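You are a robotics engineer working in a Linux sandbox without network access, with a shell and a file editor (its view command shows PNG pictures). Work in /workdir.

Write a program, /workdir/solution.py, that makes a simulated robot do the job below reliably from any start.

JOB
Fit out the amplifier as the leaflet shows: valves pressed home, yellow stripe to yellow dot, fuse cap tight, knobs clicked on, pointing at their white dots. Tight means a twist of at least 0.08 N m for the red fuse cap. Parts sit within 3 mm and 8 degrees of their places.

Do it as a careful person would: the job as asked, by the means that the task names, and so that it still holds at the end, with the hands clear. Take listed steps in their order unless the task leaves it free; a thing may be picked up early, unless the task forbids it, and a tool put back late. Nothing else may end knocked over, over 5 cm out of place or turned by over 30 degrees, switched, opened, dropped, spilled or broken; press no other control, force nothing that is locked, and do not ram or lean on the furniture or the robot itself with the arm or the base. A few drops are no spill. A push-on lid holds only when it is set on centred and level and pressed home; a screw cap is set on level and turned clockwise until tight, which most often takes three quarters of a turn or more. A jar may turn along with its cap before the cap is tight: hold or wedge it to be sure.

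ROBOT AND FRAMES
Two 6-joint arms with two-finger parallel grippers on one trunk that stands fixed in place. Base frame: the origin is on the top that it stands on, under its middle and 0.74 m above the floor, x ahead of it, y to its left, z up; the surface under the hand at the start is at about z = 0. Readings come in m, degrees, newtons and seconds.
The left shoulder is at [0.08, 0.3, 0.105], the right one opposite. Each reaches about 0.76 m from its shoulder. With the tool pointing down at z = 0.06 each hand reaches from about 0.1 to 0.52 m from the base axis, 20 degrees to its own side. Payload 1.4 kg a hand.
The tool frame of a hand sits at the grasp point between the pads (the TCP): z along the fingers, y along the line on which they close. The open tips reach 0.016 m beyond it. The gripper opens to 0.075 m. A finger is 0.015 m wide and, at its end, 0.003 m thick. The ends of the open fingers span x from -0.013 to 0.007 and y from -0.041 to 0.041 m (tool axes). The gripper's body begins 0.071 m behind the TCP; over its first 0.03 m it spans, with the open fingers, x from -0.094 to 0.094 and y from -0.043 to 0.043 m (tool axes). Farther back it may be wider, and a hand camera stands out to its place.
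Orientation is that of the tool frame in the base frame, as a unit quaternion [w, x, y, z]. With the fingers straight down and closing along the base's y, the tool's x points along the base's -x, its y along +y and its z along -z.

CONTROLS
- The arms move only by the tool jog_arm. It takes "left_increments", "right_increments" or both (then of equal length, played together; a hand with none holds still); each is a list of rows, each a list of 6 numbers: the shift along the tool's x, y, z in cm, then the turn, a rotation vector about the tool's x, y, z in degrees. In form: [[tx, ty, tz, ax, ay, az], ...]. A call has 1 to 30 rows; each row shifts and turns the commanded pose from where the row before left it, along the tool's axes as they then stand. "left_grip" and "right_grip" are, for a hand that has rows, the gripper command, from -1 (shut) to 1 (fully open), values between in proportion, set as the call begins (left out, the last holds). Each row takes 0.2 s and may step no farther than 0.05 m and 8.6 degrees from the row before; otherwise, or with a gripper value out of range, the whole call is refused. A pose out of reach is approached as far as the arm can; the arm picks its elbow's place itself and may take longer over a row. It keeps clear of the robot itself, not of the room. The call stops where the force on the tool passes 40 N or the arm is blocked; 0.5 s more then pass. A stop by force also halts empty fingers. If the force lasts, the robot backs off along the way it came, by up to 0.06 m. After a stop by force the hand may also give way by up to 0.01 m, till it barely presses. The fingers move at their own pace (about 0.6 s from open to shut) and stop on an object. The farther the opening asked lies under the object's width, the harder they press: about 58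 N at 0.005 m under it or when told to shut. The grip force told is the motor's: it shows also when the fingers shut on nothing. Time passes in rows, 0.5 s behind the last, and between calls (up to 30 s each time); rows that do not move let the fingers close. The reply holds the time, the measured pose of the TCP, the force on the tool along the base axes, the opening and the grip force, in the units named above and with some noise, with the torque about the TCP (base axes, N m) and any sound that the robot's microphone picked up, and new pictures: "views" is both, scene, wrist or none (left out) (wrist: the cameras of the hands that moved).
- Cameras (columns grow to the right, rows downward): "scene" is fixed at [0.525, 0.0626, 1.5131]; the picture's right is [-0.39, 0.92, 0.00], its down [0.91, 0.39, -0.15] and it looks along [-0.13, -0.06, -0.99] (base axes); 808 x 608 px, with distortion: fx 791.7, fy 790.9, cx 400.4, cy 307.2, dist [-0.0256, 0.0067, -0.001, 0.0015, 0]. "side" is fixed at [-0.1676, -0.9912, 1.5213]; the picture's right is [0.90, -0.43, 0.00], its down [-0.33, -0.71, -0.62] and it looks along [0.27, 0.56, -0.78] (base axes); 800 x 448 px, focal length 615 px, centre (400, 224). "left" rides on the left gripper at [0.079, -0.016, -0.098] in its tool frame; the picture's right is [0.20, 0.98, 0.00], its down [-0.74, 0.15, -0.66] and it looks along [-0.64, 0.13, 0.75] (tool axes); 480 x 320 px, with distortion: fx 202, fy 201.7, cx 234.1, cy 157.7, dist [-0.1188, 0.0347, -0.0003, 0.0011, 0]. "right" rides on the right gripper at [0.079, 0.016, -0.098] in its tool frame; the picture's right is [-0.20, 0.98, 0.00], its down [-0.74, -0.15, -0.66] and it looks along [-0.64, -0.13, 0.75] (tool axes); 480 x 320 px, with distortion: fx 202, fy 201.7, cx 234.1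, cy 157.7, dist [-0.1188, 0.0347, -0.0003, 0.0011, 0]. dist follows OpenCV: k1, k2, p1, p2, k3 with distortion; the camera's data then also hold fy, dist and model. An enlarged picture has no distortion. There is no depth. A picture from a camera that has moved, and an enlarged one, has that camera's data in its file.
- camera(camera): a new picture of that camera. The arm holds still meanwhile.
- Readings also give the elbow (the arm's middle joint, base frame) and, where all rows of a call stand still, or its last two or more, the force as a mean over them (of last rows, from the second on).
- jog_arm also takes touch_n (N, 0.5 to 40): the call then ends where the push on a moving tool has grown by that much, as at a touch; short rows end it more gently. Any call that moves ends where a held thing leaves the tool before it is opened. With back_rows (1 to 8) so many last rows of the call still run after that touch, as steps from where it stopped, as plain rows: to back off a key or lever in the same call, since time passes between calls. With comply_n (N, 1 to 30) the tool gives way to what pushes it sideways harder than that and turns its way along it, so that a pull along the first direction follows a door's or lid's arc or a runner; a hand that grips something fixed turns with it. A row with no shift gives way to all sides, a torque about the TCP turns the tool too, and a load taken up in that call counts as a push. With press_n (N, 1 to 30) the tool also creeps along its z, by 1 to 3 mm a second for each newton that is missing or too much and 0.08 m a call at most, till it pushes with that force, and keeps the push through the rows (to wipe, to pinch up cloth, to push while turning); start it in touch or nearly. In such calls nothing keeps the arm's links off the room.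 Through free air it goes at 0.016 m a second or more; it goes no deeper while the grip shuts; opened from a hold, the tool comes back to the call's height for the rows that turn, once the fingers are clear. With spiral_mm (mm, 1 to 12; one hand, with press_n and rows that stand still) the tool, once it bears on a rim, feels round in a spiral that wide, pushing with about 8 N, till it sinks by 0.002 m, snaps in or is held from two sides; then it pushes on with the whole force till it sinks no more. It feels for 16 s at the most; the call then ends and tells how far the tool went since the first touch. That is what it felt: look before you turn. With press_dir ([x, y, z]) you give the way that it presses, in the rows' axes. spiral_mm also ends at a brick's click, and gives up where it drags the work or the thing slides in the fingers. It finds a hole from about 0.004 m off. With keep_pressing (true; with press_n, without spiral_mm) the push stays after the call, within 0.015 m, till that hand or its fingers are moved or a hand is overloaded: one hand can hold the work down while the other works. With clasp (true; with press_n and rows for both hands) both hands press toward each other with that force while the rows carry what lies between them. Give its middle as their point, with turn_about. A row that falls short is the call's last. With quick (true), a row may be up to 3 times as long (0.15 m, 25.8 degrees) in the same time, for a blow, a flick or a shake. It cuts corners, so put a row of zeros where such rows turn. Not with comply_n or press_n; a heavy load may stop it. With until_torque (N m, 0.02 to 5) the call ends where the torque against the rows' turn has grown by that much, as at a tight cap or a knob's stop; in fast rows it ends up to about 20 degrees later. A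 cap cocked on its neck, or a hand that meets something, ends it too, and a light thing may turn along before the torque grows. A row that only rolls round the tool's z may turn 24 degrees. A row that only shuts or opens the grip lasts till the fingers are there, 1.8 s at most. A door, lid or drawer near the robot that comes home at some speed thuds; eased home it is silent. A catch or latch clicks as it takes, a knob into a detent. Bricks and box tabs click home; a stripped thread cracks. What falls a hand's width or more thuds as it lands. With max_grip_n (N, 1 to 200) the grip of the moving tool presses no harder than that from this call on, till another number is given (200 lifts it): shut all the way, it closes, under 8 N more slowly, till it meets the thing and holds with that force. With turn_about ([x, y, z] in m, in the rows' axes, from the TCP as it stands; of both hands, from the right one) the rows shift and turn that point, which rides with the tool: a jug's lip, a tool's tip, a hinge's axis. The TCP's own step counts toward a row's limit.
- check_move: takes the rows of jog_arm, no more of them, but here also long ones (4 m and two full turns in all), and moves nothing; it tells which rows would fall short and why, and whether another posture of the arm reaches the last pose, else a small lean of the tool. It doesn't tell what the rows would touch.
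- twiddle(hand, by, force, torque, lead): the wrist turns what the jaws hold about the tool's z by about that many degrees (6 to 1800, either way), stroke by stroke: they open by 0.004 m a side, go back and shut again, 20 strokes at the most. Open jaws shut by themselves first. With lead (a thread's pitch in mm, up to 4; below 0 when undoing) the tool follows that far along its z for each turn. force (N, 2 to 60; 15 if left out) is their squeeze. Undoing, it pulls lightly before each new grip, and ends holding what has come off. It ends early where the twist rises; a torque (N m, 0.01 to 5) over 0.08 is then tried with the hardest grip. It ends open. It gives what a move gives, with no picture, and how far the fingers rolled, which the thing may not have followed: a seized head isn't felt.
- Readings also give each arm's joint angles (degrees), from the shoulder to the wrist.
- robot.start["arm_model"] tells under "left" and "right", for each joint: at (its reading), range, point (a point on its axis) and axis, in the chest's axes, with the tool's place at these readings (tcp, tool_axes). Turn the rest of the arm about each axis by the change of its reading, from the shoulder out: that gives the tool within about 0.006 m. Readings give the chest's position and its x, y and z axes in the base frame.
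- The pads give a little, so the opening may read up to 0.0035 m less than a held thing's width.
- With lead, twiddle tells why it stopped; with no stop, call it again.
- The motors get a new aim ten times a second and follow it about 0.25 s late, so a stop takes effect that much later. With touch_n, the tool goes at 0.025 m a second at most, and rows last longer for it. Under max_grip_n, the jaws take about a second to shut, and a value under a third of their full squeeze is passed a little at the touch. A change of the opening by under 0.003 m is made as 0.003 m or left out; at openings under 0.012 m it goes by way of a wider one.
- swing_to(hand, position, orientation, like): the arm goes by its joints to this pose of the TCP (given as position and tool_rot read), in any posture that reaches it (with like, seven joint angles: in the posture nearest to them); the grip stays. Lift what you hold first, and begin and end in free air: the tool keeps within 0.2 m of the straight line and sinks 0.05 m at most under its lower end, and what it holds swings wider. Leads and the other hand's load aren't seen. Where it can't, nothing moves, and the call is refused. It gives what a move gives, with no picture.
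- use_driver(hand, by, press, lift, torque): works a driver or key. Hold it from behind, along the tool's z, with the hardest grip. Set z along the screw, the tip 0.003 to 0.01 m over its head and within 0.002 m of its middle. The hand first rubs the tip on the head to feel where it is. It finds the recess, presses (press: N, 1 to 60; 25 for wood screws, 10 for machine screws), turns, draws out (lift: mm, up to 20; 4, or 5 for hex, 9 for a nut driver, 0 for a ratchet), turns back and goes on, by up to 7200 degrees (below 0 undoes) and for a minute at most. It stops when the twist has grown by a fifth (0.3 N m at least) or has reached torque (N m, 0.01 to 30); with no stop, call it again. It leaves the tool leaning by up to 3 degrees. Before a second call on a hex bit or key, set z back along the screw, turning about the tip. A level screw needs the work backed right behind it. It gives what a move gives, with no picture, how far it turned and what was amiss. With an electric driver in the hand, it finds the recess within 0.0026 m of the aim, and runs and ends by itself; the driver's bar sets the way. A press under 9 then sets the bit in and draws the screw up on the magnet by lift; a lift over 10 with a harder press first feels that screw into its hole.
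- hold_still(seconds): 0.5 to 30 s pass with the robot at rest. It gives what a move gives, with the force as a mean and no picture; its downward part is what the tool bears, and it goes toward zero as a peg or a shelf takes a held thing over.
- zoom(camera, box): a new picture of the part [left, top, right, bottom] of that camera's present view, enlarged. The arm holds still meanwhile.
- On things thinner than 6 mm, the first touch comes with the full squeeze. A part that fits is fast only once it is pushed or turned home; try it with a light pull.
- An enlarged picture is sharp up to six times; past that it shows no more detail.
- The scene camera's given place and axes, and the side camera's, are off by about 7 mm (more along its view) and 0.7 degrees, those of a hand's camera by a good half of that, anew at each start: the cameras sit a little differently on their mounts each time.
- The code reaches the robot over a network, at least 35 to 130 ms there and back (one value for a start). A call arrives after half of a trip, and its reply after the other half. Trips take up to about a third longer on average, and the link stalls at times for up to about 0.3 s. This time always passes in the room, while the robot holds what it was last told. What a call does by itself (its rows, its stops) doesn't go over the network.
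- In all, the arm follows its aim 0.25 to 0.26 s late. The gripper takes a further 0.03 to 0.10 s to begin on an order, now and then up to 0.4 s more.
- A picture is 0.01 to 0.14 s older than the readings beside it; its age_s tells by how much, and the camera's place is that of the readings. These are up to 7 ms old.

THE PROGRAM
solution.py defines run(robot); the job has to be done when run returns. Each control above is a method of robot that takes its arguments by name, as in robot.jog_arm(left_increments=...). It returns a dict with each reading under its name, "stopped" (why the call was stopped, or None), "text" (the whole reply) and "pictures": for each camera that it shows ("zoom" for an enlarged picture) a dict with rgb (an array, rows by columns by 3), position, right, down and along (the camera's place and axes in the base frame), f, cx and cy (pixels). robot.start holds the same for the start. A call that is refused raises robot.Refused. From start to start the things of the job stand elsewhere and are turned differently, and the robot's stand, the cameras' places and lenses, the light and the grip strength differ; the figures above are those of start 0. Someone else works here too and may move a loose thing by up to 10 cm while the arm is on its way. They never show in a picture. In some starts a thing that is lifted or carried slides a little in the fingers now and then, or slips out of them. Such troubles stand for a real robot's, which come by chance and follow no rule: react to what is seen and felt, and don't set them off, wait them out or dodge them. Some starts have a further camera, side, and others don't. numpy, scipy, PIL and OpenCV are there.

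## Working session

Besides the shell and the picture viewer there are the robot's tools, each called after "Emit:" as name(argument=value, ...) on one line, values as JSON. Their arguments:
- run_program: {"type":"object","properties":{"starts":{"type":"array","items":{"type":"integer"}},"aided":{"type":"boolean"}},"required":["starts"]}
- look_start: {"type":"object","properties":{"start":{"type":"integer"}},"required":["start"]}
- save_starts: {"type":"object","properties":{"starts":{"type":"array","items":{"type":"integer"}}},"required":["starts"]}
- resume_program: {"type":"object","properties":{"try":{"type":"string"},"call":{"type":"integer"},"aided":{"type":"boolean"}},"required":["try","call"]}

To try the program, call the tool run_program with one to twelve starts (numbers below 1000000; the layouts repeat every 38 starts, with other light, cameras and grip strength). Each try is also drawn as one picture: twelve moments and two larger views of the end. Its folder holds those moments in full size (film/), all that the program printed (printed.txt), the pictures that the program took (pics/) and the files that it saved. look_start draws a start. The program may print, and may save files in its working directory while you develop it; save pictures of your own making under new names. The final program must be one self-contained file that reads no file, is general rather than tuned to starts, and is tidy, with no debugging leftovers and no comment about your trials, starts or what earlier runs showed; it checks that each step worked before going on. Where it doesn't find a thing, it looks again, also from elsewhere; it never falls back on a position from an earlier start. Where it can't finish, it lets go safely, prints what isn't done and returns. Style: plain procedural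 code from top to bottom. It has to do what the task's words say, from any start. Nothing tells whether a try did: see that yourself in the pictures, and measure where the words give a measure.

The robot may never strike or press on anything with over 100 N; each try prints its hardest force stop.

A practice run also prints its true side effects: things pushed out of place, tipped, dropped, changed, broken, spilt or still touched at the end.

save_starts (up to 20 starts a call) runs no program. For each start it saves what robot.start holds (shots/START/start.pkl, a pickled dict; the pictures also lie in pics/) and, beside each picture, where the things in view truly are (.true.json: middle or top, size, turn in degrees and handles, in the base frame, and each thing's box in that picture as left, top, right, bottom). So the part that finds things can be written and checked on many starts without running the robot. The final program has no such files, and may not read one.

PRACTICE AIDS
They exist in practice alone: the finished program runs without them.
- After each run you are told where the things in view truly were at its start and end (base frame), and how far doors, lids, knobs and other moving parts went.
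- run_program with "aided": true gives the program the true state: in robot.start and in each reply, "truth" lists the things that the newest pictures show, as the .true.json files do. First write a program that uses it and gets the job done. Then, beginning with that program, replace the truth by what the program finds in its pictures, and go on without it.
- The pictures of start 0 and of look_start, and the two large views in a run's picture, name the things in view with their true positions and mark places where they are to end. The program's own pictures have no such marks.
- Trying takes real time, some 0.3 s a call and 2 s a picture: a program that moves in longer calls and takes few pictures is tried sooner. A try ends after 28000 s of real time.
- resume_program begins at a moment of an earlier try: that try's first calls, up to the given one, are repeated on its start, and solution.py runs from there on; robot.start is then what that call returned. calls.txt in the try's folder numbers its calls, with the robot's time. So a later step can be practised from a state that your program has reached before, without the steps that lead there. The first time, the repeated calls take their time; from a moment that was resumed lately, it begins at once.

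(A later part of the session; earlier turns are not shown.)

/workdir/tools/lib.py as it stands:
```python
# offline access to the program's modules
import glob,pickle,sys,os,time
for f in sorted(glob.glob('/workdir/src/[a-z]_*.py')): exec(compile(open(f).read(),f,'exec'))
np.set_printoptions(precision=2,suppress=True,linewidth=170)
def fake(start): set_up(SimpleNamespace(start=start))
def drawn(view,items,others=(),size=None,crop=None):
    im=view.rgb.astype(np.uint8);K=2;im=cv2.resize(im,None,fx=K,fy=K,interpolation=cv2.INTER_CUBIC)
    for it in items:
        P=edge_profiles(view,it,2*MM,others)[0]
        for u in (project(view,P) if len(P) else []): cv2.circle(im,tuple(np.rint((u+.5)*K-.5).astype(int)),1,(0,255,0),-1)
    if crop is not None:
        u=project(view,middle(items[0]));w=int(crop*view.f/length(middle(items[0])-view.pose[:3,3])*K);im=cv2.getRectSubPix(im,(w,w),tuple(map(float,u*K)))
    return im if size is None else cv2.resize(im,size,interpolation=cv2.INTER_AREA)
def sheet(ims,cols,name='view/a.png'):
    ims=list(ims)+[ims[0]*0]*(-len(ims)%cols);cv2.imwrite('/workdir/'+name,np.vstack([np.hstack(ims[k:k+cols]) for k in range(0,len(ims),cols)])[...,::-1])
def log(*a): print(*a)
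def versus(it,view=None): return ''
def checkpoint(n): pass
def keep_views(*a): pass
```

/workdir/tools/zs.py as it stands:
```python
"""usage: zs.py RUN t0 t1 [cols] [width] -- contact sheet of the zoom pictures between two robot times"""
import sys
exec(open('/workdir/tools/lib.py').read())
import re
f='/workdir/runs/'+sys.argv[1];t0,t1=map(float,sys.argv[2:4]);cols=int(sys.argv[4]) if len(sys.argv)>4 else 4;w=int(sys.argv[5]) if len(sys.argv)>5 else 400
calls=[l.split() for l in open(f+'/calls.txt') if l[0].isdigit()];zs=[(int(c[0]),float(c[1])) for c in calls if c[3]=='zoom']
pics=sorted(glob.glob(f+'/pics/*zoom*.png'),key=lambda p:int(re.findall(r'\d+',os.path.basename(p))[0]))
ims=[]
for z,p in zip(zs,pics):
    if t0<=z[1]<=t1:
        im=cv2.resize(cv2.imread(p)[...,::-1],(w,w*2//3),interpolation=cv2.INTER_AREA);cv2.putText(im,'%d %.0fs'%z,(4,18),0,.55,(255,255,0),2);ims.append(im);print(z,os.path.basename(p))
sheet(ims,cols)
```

View /workdir/view/b.png

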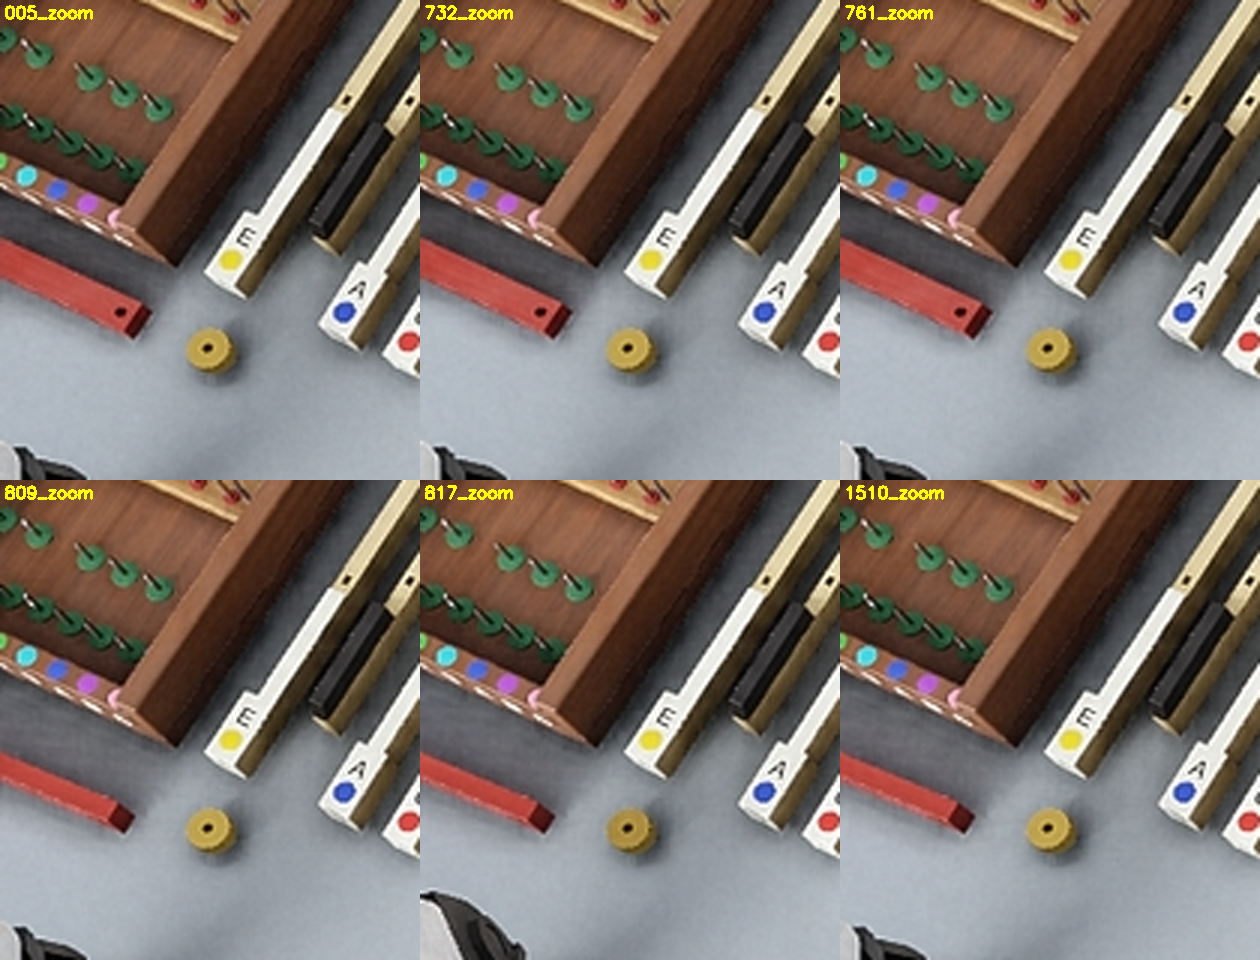

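View /workdir/view/a.png

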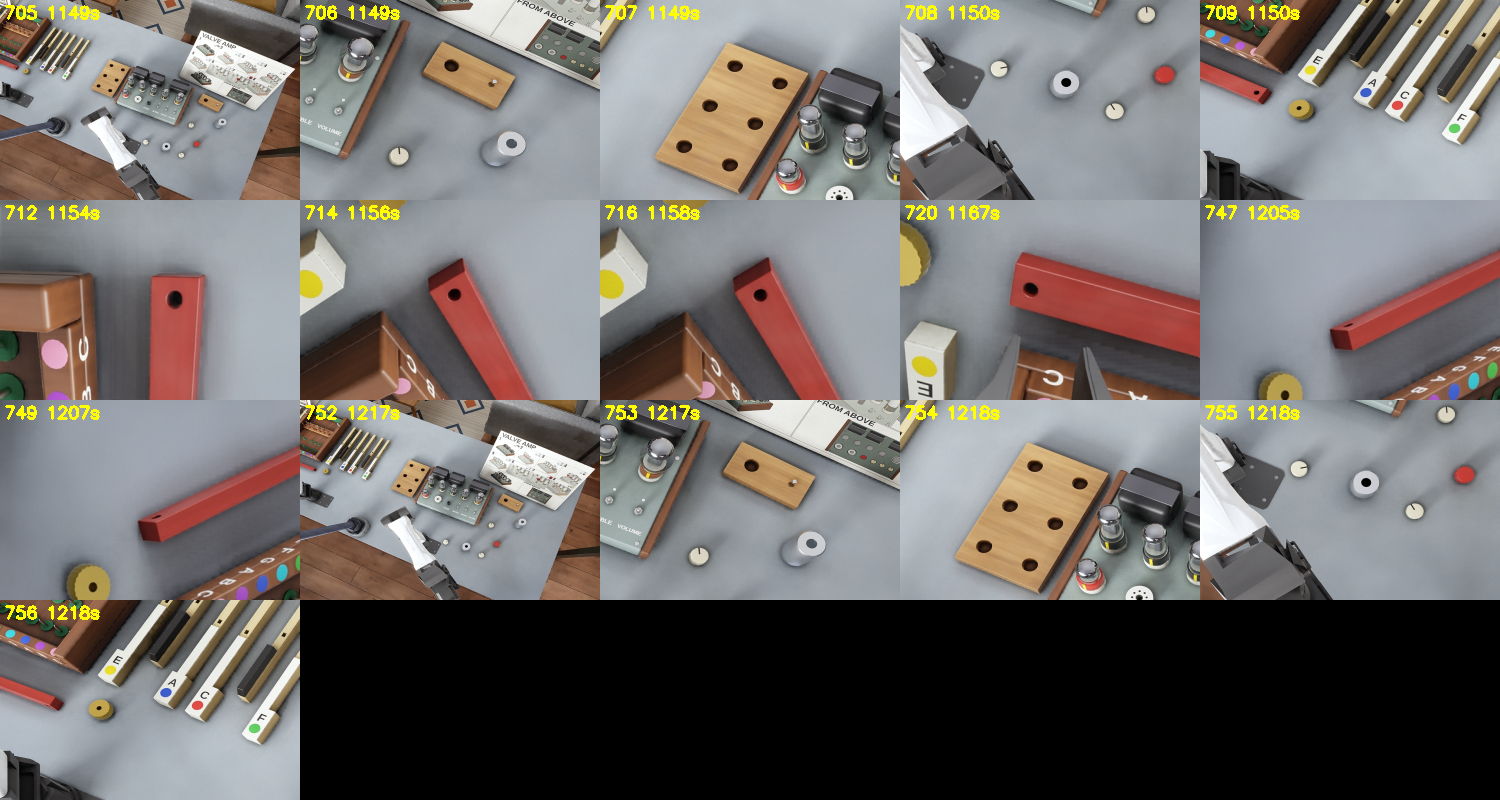

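```bash
cd /workdir; python3 tools/zs.py 052_start273 1335 1560 6 260 | tr '\n' ' '; sed -n '845,905p' runs/052_start273/calls.txt | tr '\n' ';'
```

```text
(784, 1338.5) 844_zoom.png (788, 1350.7) 848_zoom.png (790, 1355.1) 850_zoom.png (791, 1355.2) 851_zoom.png (792, 1355.4) 852_zoom.png (793, 1355.8) 853_zoom.png (794, 1356.0) 854_zoom.png (795, 1356.2) 855_zoom.png (796, 1356.5) 856_zoom.png (798, 1359.8) 859_zoom.png (800, 1363.5) 861_zoom.png (802, 1366.3) 863_zoom.png (805, 1374.4) 866_zoom.png (806, 1374.5) 867_zoom.png (807, 1374.7) 868_zoom.png (808, 1375.1) 869_zoom.png (809, 1375.3) 870_zoom.png (810, 1375.5) 871_zoom.png (811, 1375.8) 872_zoom.png (812, 1377.0) 873_zoom.png (813, 1377.8) 874_zoom.png (814, 1378.2) 875_zoom.png (815, 1378.6) 876_zoom.png (816, 1379.5) 877_zoom.png (817, 1380.7) 878_zoom.png (818, 1388.8) 879_zoom.png (821, 1396.8) 882_zoom.png (823, 1400.3) 884_zoom.png (825, 1405.7) 886_zoom.png (828, 1414.6) 889_zoom.png (829, 1414.7) 890_zoom.png (830, 1414.8) 891_zoom.png (831, 1415.2) 892_zoom.png (832, 1416.3) 893_zoom.png (833, 1416.5) 894_zoom.png (834, 1416.6) 895_zoom.png (835, 1416.9) 896_zoom.png (836, 1417.5) 897_zoom.png (837, 1417.7) 898_zoom.png (838, 1418.0) 899_zoom.png (839, 1418.6) 900_zoom.png (840, 1419.4) 901_zoom.png (841, 1426.7) 902_zoom.png (844, 1440.3) 906_zoom.png (847, 1443.7) 909_zoom.png (849, 1450.8) 911_zoom.png (850, 1450.9) 912_zoom.png (851, 1451.9) 913_zoom.png (852, 1452.5) 914_zoom.png (853, 1452.9) 915_zoom.png (854, 1453.9) 916_zoom.png (855, 1463.3) 917_zoom.png (856, 1463.7) 918_zoom.png (861, 1505.6) 923_zoom.png (862, 1505.7) 924_zoom.png (863, 1505.9) 925_zoom.png (864, 1506.4) 926_zoom.png (865, 1506.6) 927_zoom.png (866, 1506.9) 928_zoom.png (867, 1507.1) 929_zoom.png (868, 1517.0) 930_zoom.png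 (869, 1517.1) 932_zoom.png (870, 1517.3) 933_zoom.png (871, 1517.7) 934_zoom.png (872, 1517.9) 935_zoom.png (873, 1518.2) 936_zoom.png (874, 1518.4) 937_zoom.png (875, 1528.2) 938_zoom.png (876, 1528.3) 939_zoom.png (877, 1528.5) 940_zoom.png (878, 1528.9) 941_zoom.png (879, 1529.1) 942_zoom.png (880, 1529.4) 943_zoom.png (881, 1529.6) 944_zoom.png (882, 1538.8) 945_zoom.png (883, 1538.9) 946_zoom.png (884, 1539.1) 947_zoom.png (885, 1539.4) 948_zoom.png (886, 1539.7) 949_zoom.png (887, 1539.9) 950_zoom.png (888, 1540.1) 951_zoom.png (889, 1548.3) 952_zoom.png (890, 1548.5) 953_zoom.png (891, 1548.7) 954_zoom.png (892, 1549.0) 955_zoom.png (893, 1549.2) 956_zoom.png (894, 1549.5) 957_zoom.png (895, 1549.7) 958_zoom.png (896, 1558.3) 959_zoom.png (897, 1558.5) 960_zoom.png (898, 1558.7) 961_zoom.png (899, 1559.1) 962_zoom.png (900, 1559.4) 963_zoom.png (901, 1559.7) 964_zoom.png (902, 1560.0) 965_zoom.png 845 1442.8 s jog_arm;846 1443.6 s swing_to;847 1443.7 s zoom;848 1450.7 s jog_arm;849 1450.8 s zoom;850 1450.9 s zoom;851 1451.9 s zoom;852 1452.5 s zoom;853 1452.9 s zoom;854 1453.9 s zoom;855 1463.3 s zoom;856 1463.7 s zoom;857 1484.3 s jog_arm;858 1485.1 s swing_to;859 1499.0 s jog_arm;860 1505.3 s jog_arm;861 1505.6 s zoom;862 1505.7 s zoom;863 1505.9 s zoom;864 1506.4 s zoom;865 1506.6 s zoom;866 1506.9 s zoom;867 1507.1 s zoom;868 1517.0 s zoom;869 1517.1 s zoom;870 1517.3 s zoom;871 1517.7 s zoom;872 1517.9 s zoom;873 1518.2 s zoom;874 1518.4 s zoom;875 1528.2 s zoom;876 1528.3 s zoom;877 1528.5 s zoom;878 1528.9 s zoom;879 1529.1 s zoom;880 1529.4 s zoom;881 1529.6 s zoom;882 1538.8 s zoom;883 1538.9 s zoom;884 1539.1 s zoom;885 1539.4 s zoom;886 1539.7 s zoom;887 1539.9 s zoom;888 1540.1 s zoom;889 1548.3 s zoom;890 1548.5 s zoom;891 1548.7 s zoom;892 1549.0 s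 zoom;893 1549.2 s zoom;894 1549.5 s zoom;895 1549.7 s zoom;896 1558.3 s zoom;897 1558.5 s zoom;898 1558.7 s zoom;899 1559.1 s zoom;900 1559.4 s zoom;901 1559.7 s zoom;902 1560.0 s zoom;
```

View /workdir/view/a.png

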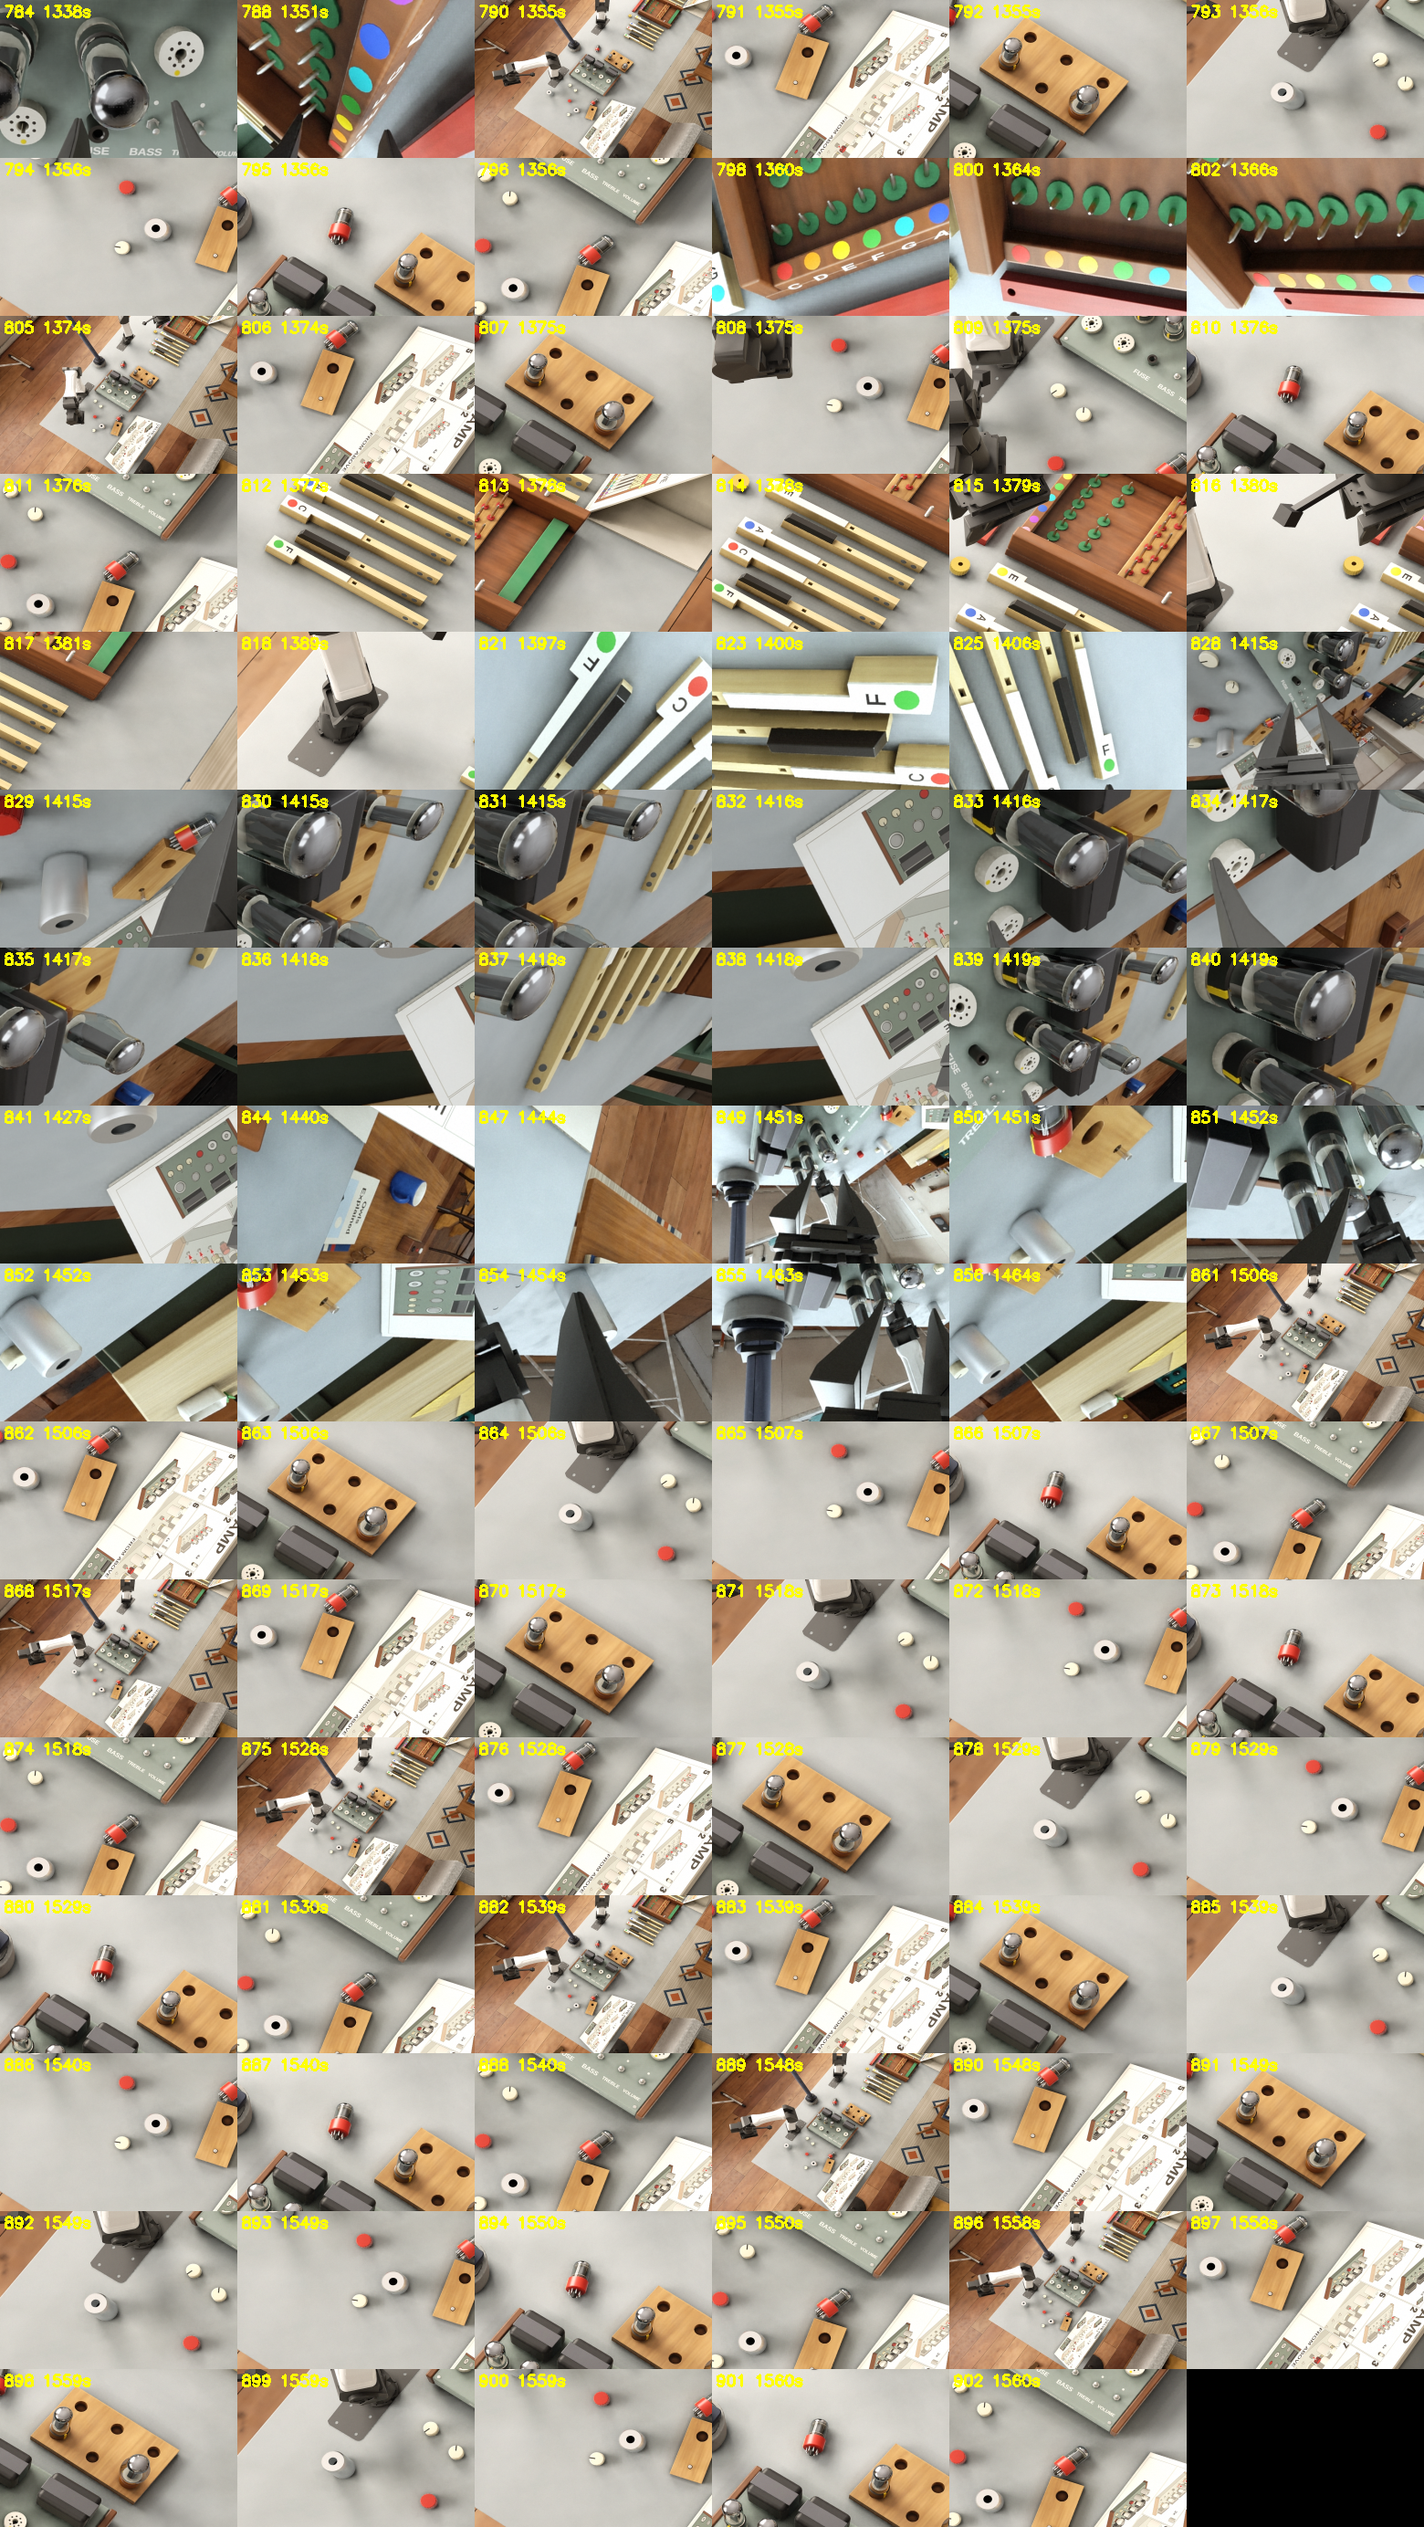

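```bash
cd /workdir; cat src/d_cameras.py src/y_setup.py; cat tools/mock.py tools/lib.py
```

```text
# ---------------------------------------------------------------- cameras

def stated_pose(picture):
    axes = np.stack([picture["right"], picture["down"], picture["along"]], 1)
    pose = shift(picture["position"])
    pose[:3, :3] = Rotation.from_matrix(axes).as_matrix()
    return pose


def hand_camera(hand, joints, errors=None):
    errors = S.arm[hand].errors if errors is None else errors
    return true_frames(hand, joints, errors)[6] @ S.arm[hand].mount @ from_vector(errors[3])


def camera_pose(camera):
    return S.scene_pose if camera == "scene" else hand_camera(camera, S.arm[camera].joints)


def raw_pixels(camera, pose, points):
    """Where points fall in a camera's plain, distorted picture."""
    lens = S.lens[camera]
    local = carry(inverse(pose), points)
    flat = local[..., :2] / np.maximum(local[..., 2:], 1e-3)
    square = np.minimum((flat ** 2).sum(-1, keepdims=True), 3.0)
    k1, k2 = lens.get("dist", (0, 0))[:2]
    return flat * (1 + k1 * square + k2 * square ** 2) * lens["f"] + [lens["cx"], lens["cy"]]


def picture_size(camera):
    return np.array(S.lens[camera]["rgb"].shape[1::-1])


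def in_frame(camera, pose, points, border):
    pixels = raw_pixels(camera, pose, points)
    return ((pixels > border) & (pixels < picture_size(camera) - border)).all(-1)


def around(points, border):
    """Points that enclose the given ones with a border."""
    return (np.atleast_2d(points)[:, None] + border * np.vstack([np.eye(3), -np.eye(3)])).reshape(-1, 3)


def look(camera, points=None):
    """An undistorted picture that is enlarged to just show these points."""
    size = picture_size(camera)
    centre, half = size / 2, size / 2
    if points is not None:
        pixels = np.clip(raw_pixels(camera, camera_pose(camera), points), 0, size)
        half = half * np.clip(((np.ptp(pixels, axis=0) + 6) / size).max(), 1 / 6, 1)
        centre = np.clip((pixels.min(0) + pixels.max(0)) / 2, half, size - half)
    picture = S.robot.zoom(camera=camera, box=[int(round(v)) for v in np.r_[centre - half, centre + half]])
    return as_view(camera, picture["pictures"]["zoom"])


def as_view(camera, picture):
    view = SimpleNamespace(camera=camera, rgb=np.uint8(picture["rgb"]), f=picture["f"],
                           centre=np.array([picture["cx"], picture["cy"]]) - 0.5, pose=S.scene_pose,
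                           size=np.array(picture["rgb"].shape[1::-1]), colours={})
    if camera != "scene":
        view.joints = nominal_joints(camera, stated_pose(picture) @ inverse(S.arm[camera].mount))[0]
        view.pose = hand_camera(camera, view.joints)
    view.robot = robot_balls(view)
    return view


def project(view, points, pose=None):
    local = carry(inverse(view.pose if pose is None else pose), points)
    return local[..., :2] / np.maximum(local[..., 2:], 1e-3) * view.f + view.centre


def sample(view, points, image=None):
    """The picture's values at world points (..., 3); NaN outside the picture."""
    image = view.rgb if image is None else image
    pixels = np.clip(project(view, points.reshape(-1, 3)), -9, 9999).astype(np.float32)
    padded = np.resize(pixels, (len(pixels) // 1000 + 1, 1000, 2))
    values = cv2.remap(image, padded, None, cv2.INTER_LINEAR).reshape((-1,) + image.shape[2:])[:len(pixels)]
    values = values.astype(np.float32)
    column, row = pixels.T
    values[(column < 0) | (row < 0) | (column > view.size[0] - 1) | (row > view.size[1] - 1)] = np.nan
    return values.reshape(points.shape[:-1] + image.shape[2:])


def plane_points(pose, half, step):
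    """A grid on the x-y plane of a pose; the first index runs along x."""
    xs, ys = (np.arange(-round(h / step), round(h / step) + 1) * step for h in np.broadcast_to(half, 2))
    return carry(pose, lattice(xs, ys, [0.0])).reshape(len(xs), len(ys), 3)


def ring_mean(image, inner, outer):
    """Mean of an image over a ring (radii in cells) round each cell, leaving out NaN."""
    radius = np.hypot(*np.mgrid[-int(outer):int(outer) + 1, -int(outer):int(outer) + 1])
    ring = ((radius >= inner) & (radius <= outer)).astype(np.float32)
    known = cv2.filter2D(np.isfinite(image).astype(np.float32), -1, ring)
    return np.where(known > 0.5 * ring.sum(), cv2.filter2D(np.nan_to_num(image), -1, ring) / (known + 1e-6), np.nan)


def peak(image):
    """Place (to a fraction of a cell) and value of an image's maximum; no value on its border."""
    i, j = np.unravel_index(image.argmax(), image.shape)
    if not (0 < i < image.shape[0] - 1 and 0 < j < image.shape[1] - 1):
        return np.array([i, j]), -np.inf
    lines = image[i - 1:i + 2, j], image[i, j - 1:j + 2]
    return np.array([i, j]) + [(a - c) / min(2 * (a - 2 * b + c), -1e-9) for a, b, c in lines], image[i, j]


# ---------------------------------------------------------------- the chassis as a measuring standard

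def socket_pattern(view, guess, reach, turns, scales=(1.0,)):
    """Search round a guessed chassis pose for the seven white sockets.

    Returns the best chassis pose and, for each socket that shows, its number and pixel.
    """
    step, span = 2 * MM, 80
    points = plane_points(lifted(guess, SOCKET_TOP), reach + span * step, step)
    white = np.log(sample(view, points).min(2) + 10)
    rim = ring_mean(white, 5.5, 7)
    response = np.nan_to_num(np.minimum(rim - ring_mean(white, 10, 12), 3 * (rim - ring_mean(white, 0, 5))))
    response = np.clip(response, 0, 0.5)
    wide, size = ndimage.gaussian_filter(response, 1), len(response) - 2 * span
    best = (-1.0,)
    for angle, scale in lattice(turns, scales):
        cells = np.rint(carry(turn(2, angle), SOCKETS)[:, :2] * scale / step).astype(int) + span
        total = sum(wide[i:i + size, j:j + size] for i, j in cells)
        if total.max() > best[0]:
            best = total.max(), angle, cells, np.array(np.unravel_index(total.argmax(), total.shape))
    _, angle, cells, corner = best
    found = []
    for number, (i, j) in enumerate(cells + corner):
        place, value = peak(wide[i - 4:i + 5, j - 4:j + 5])
        if value > 0.1:
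            found.append((number, project(view, points[int(i - 3.5 + place[0]), int(j - 3.5 + place[1])])))
    return guess @ shift(np.r_[(corner - size // 2) * step, 0]) @ turn(2, angle), found


MARKS = np.vstack([SOCKETS, YELLOW_DOTS, WHITE_DOTS])


def measure_marks(view, chassis, reach):
    """Number and pixel of each ring of pin holes and each dot that shows near its place."""
    step = MM / 4
    flat = plane_points(np.eye(4), 12 * MM, step)
    pins = carry(turn(2, (22.5 + 45 * np.arange(8)) * DEG), np.array([8.7 * MM, 0, 0]))
    ring = cv2.GaussianBlur(np.float32(length(flat[:, :, None] - pins).min(2) > 1.3 * MM), (0, 0), 1.5)
    band = np.float32(np.abs(length(flat) - 9 * MM) < 2.4 * MM)
    dot = cv2.GaussianBlur(np.float32(length(flat) < 2 * MM), (0, 0), 1.5)[35:-35, 35:-35]
    grey, yellow = view.rgb.mean(2, np.float32), view.rgb @ np.float32([1, 1, -2])
    found = []
    for number, mark in enumerate(MARKS):
        template, image, mask, needed = ((ring, grey, band, 0.6) if number < 7 else
                                         (dot, yellow if number < 14 else grey, None, 0.8))
        patch = sample(view, plane_points(chassis @ shift(mark), len(template) // 2 * step + reach, step), image)
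        if np.isfinite(patch).all() and np.ptp(patch) > 30:
            match = cv2.matchTemplate(patch, template, cv2.TM_CCOEFF_NORMED, mask=mask)
            place, value = peak(np.nan_to_num(match, posinf=0, neginf=0))
            if value > needed:
                found.append((number, project(view, carry(chassis, mark + np.r_[place - len(match) // 2, 0] * step))))
    return found


def resect(view, chassis, found, doubt):
    """The camera pose from which the marks fall on their pixels, its covariance, and the marks that agree."""
    marks, pixels = carry(chassis, MARKS[[number for number, _ in found]]), np.array([pixel for _, pixel in found])
    noise = 0.15 + 0.06 * MM * view.f / length(marks - view.pose[:3, 3]).mean()

    def misfit(change):
        return np.r_[(project(view, marks, view.pose @ from_vector(change)) - pixels).ravel() / noise,
                     change / np.repeat(doubt, 3)]

    fit = least_squares(misfit, np.zeros(6), loss="soft_l1", x_scale=0.01)
    agreeing = (length(fit.fun[:-6].reshape(-1, 2)) < 4).sum()
    return view.pose @ from_vector(fit.x), np.linalg.inv(fit.jac.T @ fit.jac), agreeing


def locate_camera(view, chassis, doubt):
    """Pose of a view as the chassis tells it, with its covariance; None if too little shows."""
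    _, found = socket_pattern(view, chassis, 0.07, np.arange(-8, 9) * DEG, (0.9, 0.95, 1.0, 1.05, 1.1))
    trial = SimpleNamespace(**vars(view))
    for reach in (4 * MM, 2.5 * MM, 1.5 * MM, None):
        if len(found) < 4:
            return None
        trial.pose, covariance, agreeing = resect(view, chassis, found, doubt)
        found = measure_marks(trial, chassis, reach) if reach else found
    return (trial.pose, covariance) if agreeing >= 10 else None


def chassis_from(view, guess, reach):
    """The level chassis pose that a view shows, taking the view's own pose as right."""
    chassis, _ = socket_pattern(view, guess, reach, np.arange(0, 360, 2) * DEG)
    for _ in range(2):
        located = locate_camera(view, chassis, (0.01, 0.7 * DEG))
        if located is None:
            return None
        seen = view.pose @ inverse(located[0]) @ chassis
        ray = seen[:3, 3] - view.pose[:3, 3]
        chassis = shift(seen[:3, 3] - ray * seen[2, 3] / ray[2]) @ turn(2, heading(seen))
    return chassis


def find_leaflet(view):
    """Pose of the leaflet's sloping face: the whitest patch of its size."""
    white = cv2.GaussianBlur(np.log(view.rgb.min(2) + np.float32(10)), (0, 0), 1.5)
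    edge = np.linspace(-1, 1, 15)
    rim = np.vstack([lattice(edge, (-1, 1), [0]), lattice((-1, 1), edge, [0])])
    inside, outside = (rim * [0.21 + d, 0.1485 + d, 0] + [0, 0.1485, 0] for d in (-0.008, 0.012))
    x, y, angle = lattice(np.arange(0.4, 0.8, 0.008), np.arange(-0.6, 0.4, 0.008), np.arange(-8, 9, 4) * DEG).T
    poses = shift(np.c_[x, y, 0 * x]) @ turn(2, angle - np.pi / 2) @ turn(0, 60 * DEG)
    bright = np.percentile(white, 80)

    def merit(some):
        inner, outer = (sample(view, carry(some, points), white) for points in (inside, outside))
        return np.nan_to_num(np.clip(inner - outer, -0.2, 0.2) * (inner > bright)).sum(1)

    return poses[in_batches(merit, poses).argmax()]


# ---------------------------------------------------------------- calibration

POSTURES = 14  # of each arm, in which it looks at the chassis
USUAL_ERRORS = np.array([np.zeros(6), [0, 0.04, 0.07, 0.3, 0.75, 0.5], [0, 0, 0, 0, -1.1, 0], np.zeros(6)]) * DEG
ERROR_SPREAD = np.array([np.full(6, 3 * DEG), np.array([0.01, 0.04, 0.05, 0.2, 0.5, 0.5]) * DEG,
                         np.repeat([0.02, 1 * DEG], 3), np.repeat([0.005, 0.4 * DEG], 3)])


def fit_arm(hand):
    """Fit the arm's errors to all camera poses located so far; returns each pose's misfit."""
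    arm = S.arm[hand]
    joints, seen, covariance = (np.array(column) for column in zip(*arm.sightings))
    play = np.diag(np.repeat([0.4 * MM, 0.08 * DEG], 3) ** 2)
    weight = np.linalg.inv(np.linalg.cholesky(covariance + play))

    def misfit(scaled):
        errors = USUAL_ERRORS + scaled.reshape(4, 6) * ERROR_SPREAD
        return np.r_[(weight @ to_vector(inverse(seen) @ hand_camera(hand, joints, errors))[..., None]).ravel(), scaled]

    fit = least_squares(misfit, ((arm.errors - USUAL_ERRORS) / ERROR_SPREAD).ravel(), loss="soft_l1", f_scale=2.0)
    arm.errors = USUAL_ERRORS + fit.x.reshape(4, 6) * ERROR_SPREAD
    return length(fit.fun[:-24].reshape(-1, 6))


def viewpoints(hand, target, distances, flattest, count, ahead=8 * DEG):
    """Random joint readings at which the hand's camera has a point at least some angle `ahead` of its axis."""
    least, most = (0, -np.pi, -np.pi, distances[0], ahead), (flattest, np.pi, np.pi, distances[1], ahead / 2 + 18 * DEG)
    slant, azimuth, roll, distance, ahead = S.random.uniform(least, most, (count, 5)).T
    cameras = (shift(target) @ turn(2, azimuth) @ turn(1, np.pi - slant) @ turn(2, roll)
               @ shift(np.multiply.outer(-distance, UP)) @ turn(0, -ahead))
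    joints, room = joints_for(hand, cameras @ inverse(S.arm[hand].mount))
    return joints[(room > 6 * DEG) & (np.abs(joints[:, 4]) < 70 * DEG)]


def calibrate(hand):
    """Look at the chassis from many postures and fit the arm's errors."""
    arm = S.arm[hand]
    set_jaws(hand, 0.0, 5)
    marks, balls = carry(S.chassis.pose, MARKS), load_balls(hand)
    for allowed in (3, 4, 5):
        choices = viewpoints(hand, marks.mean(0), (0.2, 0.33), 50 * DEG, 12000)
        choices = choices[(clearance(hand, choices, balls, obstacles(hand)) > 0.045)
                          & (lowest(hand, choices, balls) > HEADROOM + 0.02)
                          & in_frame(hand, hand_camera(hand, choices), marks, 20).all(1)]
        if not len(choices):
            continue
        chosen = [choices[lowest(hand, choices, balls).argmax()]]
        while len(chosen) < POSTURES:
            chosen.append(choices[length((choices[:, None] - chosen) * [2, 2, 2, 1, 1, 0.7]).min(1).argmax()])
        joints = chosen[0]
        while chosen:
            joints = chosen.pop(length(np.array(chosen) - joints).argmin())
            travel(hand, joints)
            view = look(hand, around(marks, 0.015 if len(arm.sightings) > 2 else 0.05))
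            located = locate_camera(view, S.chassis.pose, (0.03, 5 * DEG))
            if located:
                arm.sightings.append((view.joints, *located))
                misfits = fit_arm(hand)
        if len(arm.sightings) > 0.7 * POSTURES and np.median(misfits) < allowed:
            return
    raise Setback(f"the {hand} arm could not be calibrated")


# ---------------------------------------------------------------- the job

PATIENCE = 7  # setbacks with one part before giving up; finding none of its kind counts double
TROUBLES = Setback, ValueError  # a fit to a picture that shows nothing of use may fail with the latter


def report(news):
    print(f"{S.reply['t']:.0f} s: {news}")


def set_up(robot):
    S.robot, S.things, S.shunned, S.ghosts, S.random = robot, [], [], [], np.random.default_rng(0)
    S.lens, S.clicked, S.tight, S.strayed = robot.start["pictures"], False, False, set()
    S.scene_pose = stated_pose(S.lens["scene"])
    S.arm = {hand: SimpleNamespace(errors=USUAL_ERRORS.copy(), sightings=[], held=None, asked=0.075, refuge=None,
                                   mount=inverse(read_pose(robot.start, hand))
                                   @ stated_pose(robot.start["pictures"][hand])) for hand in SIDE}
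    take_in(robot.start)
    for arm in S.arm.values():
        arm.aim = arm.joints


def stand_clear(hand):
    """Lift the hand from among the parts at the start and swing it out of the way."""
    aim = S.arm[hand].aim
    pose, swing = link_frames(hand, aim)[6], turn(2, aim[0])
    aims = []
    for part in np.linspace(0.2, 1, 5):
        raised = swing @ turn(1, -35 * DEG * part) @ inverse(swing) @ pose
        raised[:3, 3] = pose[:3, 3] + 0.13 * part * UP
        aims.append(nominal_joints(hand, raised)[0])
    send(hand, aims + [np.r_[aim[0], parked(hand)[1:]], parked(hand), parked(hand)])


def find_chassis():
    """Fix the frame: find the chassis and the leaflet, and locate the scene camera against the chassis."""
    for swing in (125, 90, 60):
        view = look("scene")
        rough, _ = socket_pattern(view, shift([0.4, 0, 0]), 0.4, np.arange(0, 360, 2) * DEG)
        close = look("scene", corners(thing("chassis", rough)))
        pose = chassis_from(close, rough, 0.03)
        located = pose is not None and locate_camera(close, pose, (0.01, 0.7 * DEG))
        if located:
            S.chassis, S.scene_pose, view.pose = thing("chassis", pose), located[0], located[0]
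            S.things, S.last_seen = [S.chassis, thing("leaflet", find_leaflet(view))], pose[:3, 3]
            return
        for hand in SIDE:
            park(hand, swing - 30)
    raise Setback("the amplifier is not to be seen")
# kinematic stand-in for the robot: follows rows exactly, returns a stored picture
class Mock:
    class Refused(Exception): pass
    def __init__(self,start):
        self.start=start;self.T={h:read_pose(start,h) for h in SIDE};self.w={h:.075 for h in SIDE};self.t=0;self.n=0
    def reply(self):
        r={'stopped':None,'t':self.t,'text':''};self.n+=1
        for h,T in self.T.items():
            r.update({h+'_position':T[:3,3].tolist(),h+'_tool_rot':Rotation.from_matrix(T[:3,:3]).as_quat(scalar_first=True).tolist(),h+'_grip_width':self.w[h],h+'_force':[0,0,0],h+'_torque':[0,0,0],h+'_grasp_force':0,h+'_joint angles':[0]*7})
        return r
    def jog_arm(self,**k):
        for h in SIDE:
            rows=k.get(h+'_increments',[]);assert len(rows)<=30
            for r in rows:
                r=np.array(r);assert length(r[:3])<=5 and length(r[3:])<=8.6,r
                self.T[h]=self.T[h]@from_vector(r*np.repeat([.01,DEG],3));self.t+=.2
            if h+'_grip' in k:self.w[h]=(k[h+'_grip']+1)*.0375
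        self.t+=.6;return self.reply()
    def swing_to(self,**k):return self.reply()
    def zoom(self,camera,box):
        assert 0<=box[0]<box[2]<=808 and 0<=box[1]<box[3]<=608,box
        P=S.scene_pose if camera=='scene' else self.T[camera]@S.arm[camera].mount
        return {'pictures':{'zoom':dict(rgb=np.random.randint(0,255,(320,480,3),np.uint8),f=300,cx=240,cy=160,position=P[:3,3],right=P[:3,0],down=P[:3,1],along=P[:3,2])}}
# offline access to the program's modules
import glob,pickle,sys,os,time
for f in sorted(glob.glob('/workdir/src/[a-z]_*.py')): exec(compile(open(f).read(),f,'exec'))
np.set_printoptions(precision=2,suppress=True,linewidth=170)
def fake(start): set_up(SimpleNamespace(start=start))
def drawn(view,items,others=(),size=None,crop=None):
    im=view.rgb.astype(np.uint8);K=2;im=cv2.resize(im,None,fx=K,fy=K,interpolation=cv2.INTER_CUBIC)
    for it in items:
        P=edge_profiles(view,it,2*MM,others)[0]
        for u in (project(view,P) if len(P) else []): cv2.circle(im,tuple(np.rint((u+.5)*K-.5).astype(int)),1,(0,255,0),-1)
    if crop is not None:
        u=project(view,middle(items[0]));w=int(crop*view.f/length(middle(items[0])-view.pose[:3,3])*K);im=cv2.getRectSubPix(im,(w,w),tuple(map(float,u*K)))
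    return im if size is None else cv2.resize(im,size,interpolation=cv2.INTER_AREA)
def sheet(ims,cols,name='view/a.png'):
    ims=list(ims)+[ims[0]*0]*(-len(ims)%cols);cv2.imwrite('/workdir/'+name,np.vstack([np.hstack(ims[k:k+cols]) for k in range(0,len(ims),cols)])[...,::-1])
def log(*a): print(*a)
def versus(it,view=None): return ''
def checkpoint(n): pass
def keep_views(*a): pass
```

Emit:
save_starts(starts=[273,279,276])

```text
shots/273: start.pkl, pics/000_scene.true.json, pics/000_right.true.json, pics/000_left.true.json, pics/000_side.true.json
shots/279: start.pkl, pics/000_scene.true.json, pics/000_right.true.json, pics/000_left.true.json, pics/000_side.true.json
shots/276: start.pkl, pics/000_scene.true.json, pics/000_right.true.json, pics/000_left.true.json, pics/000_side.true.json
```

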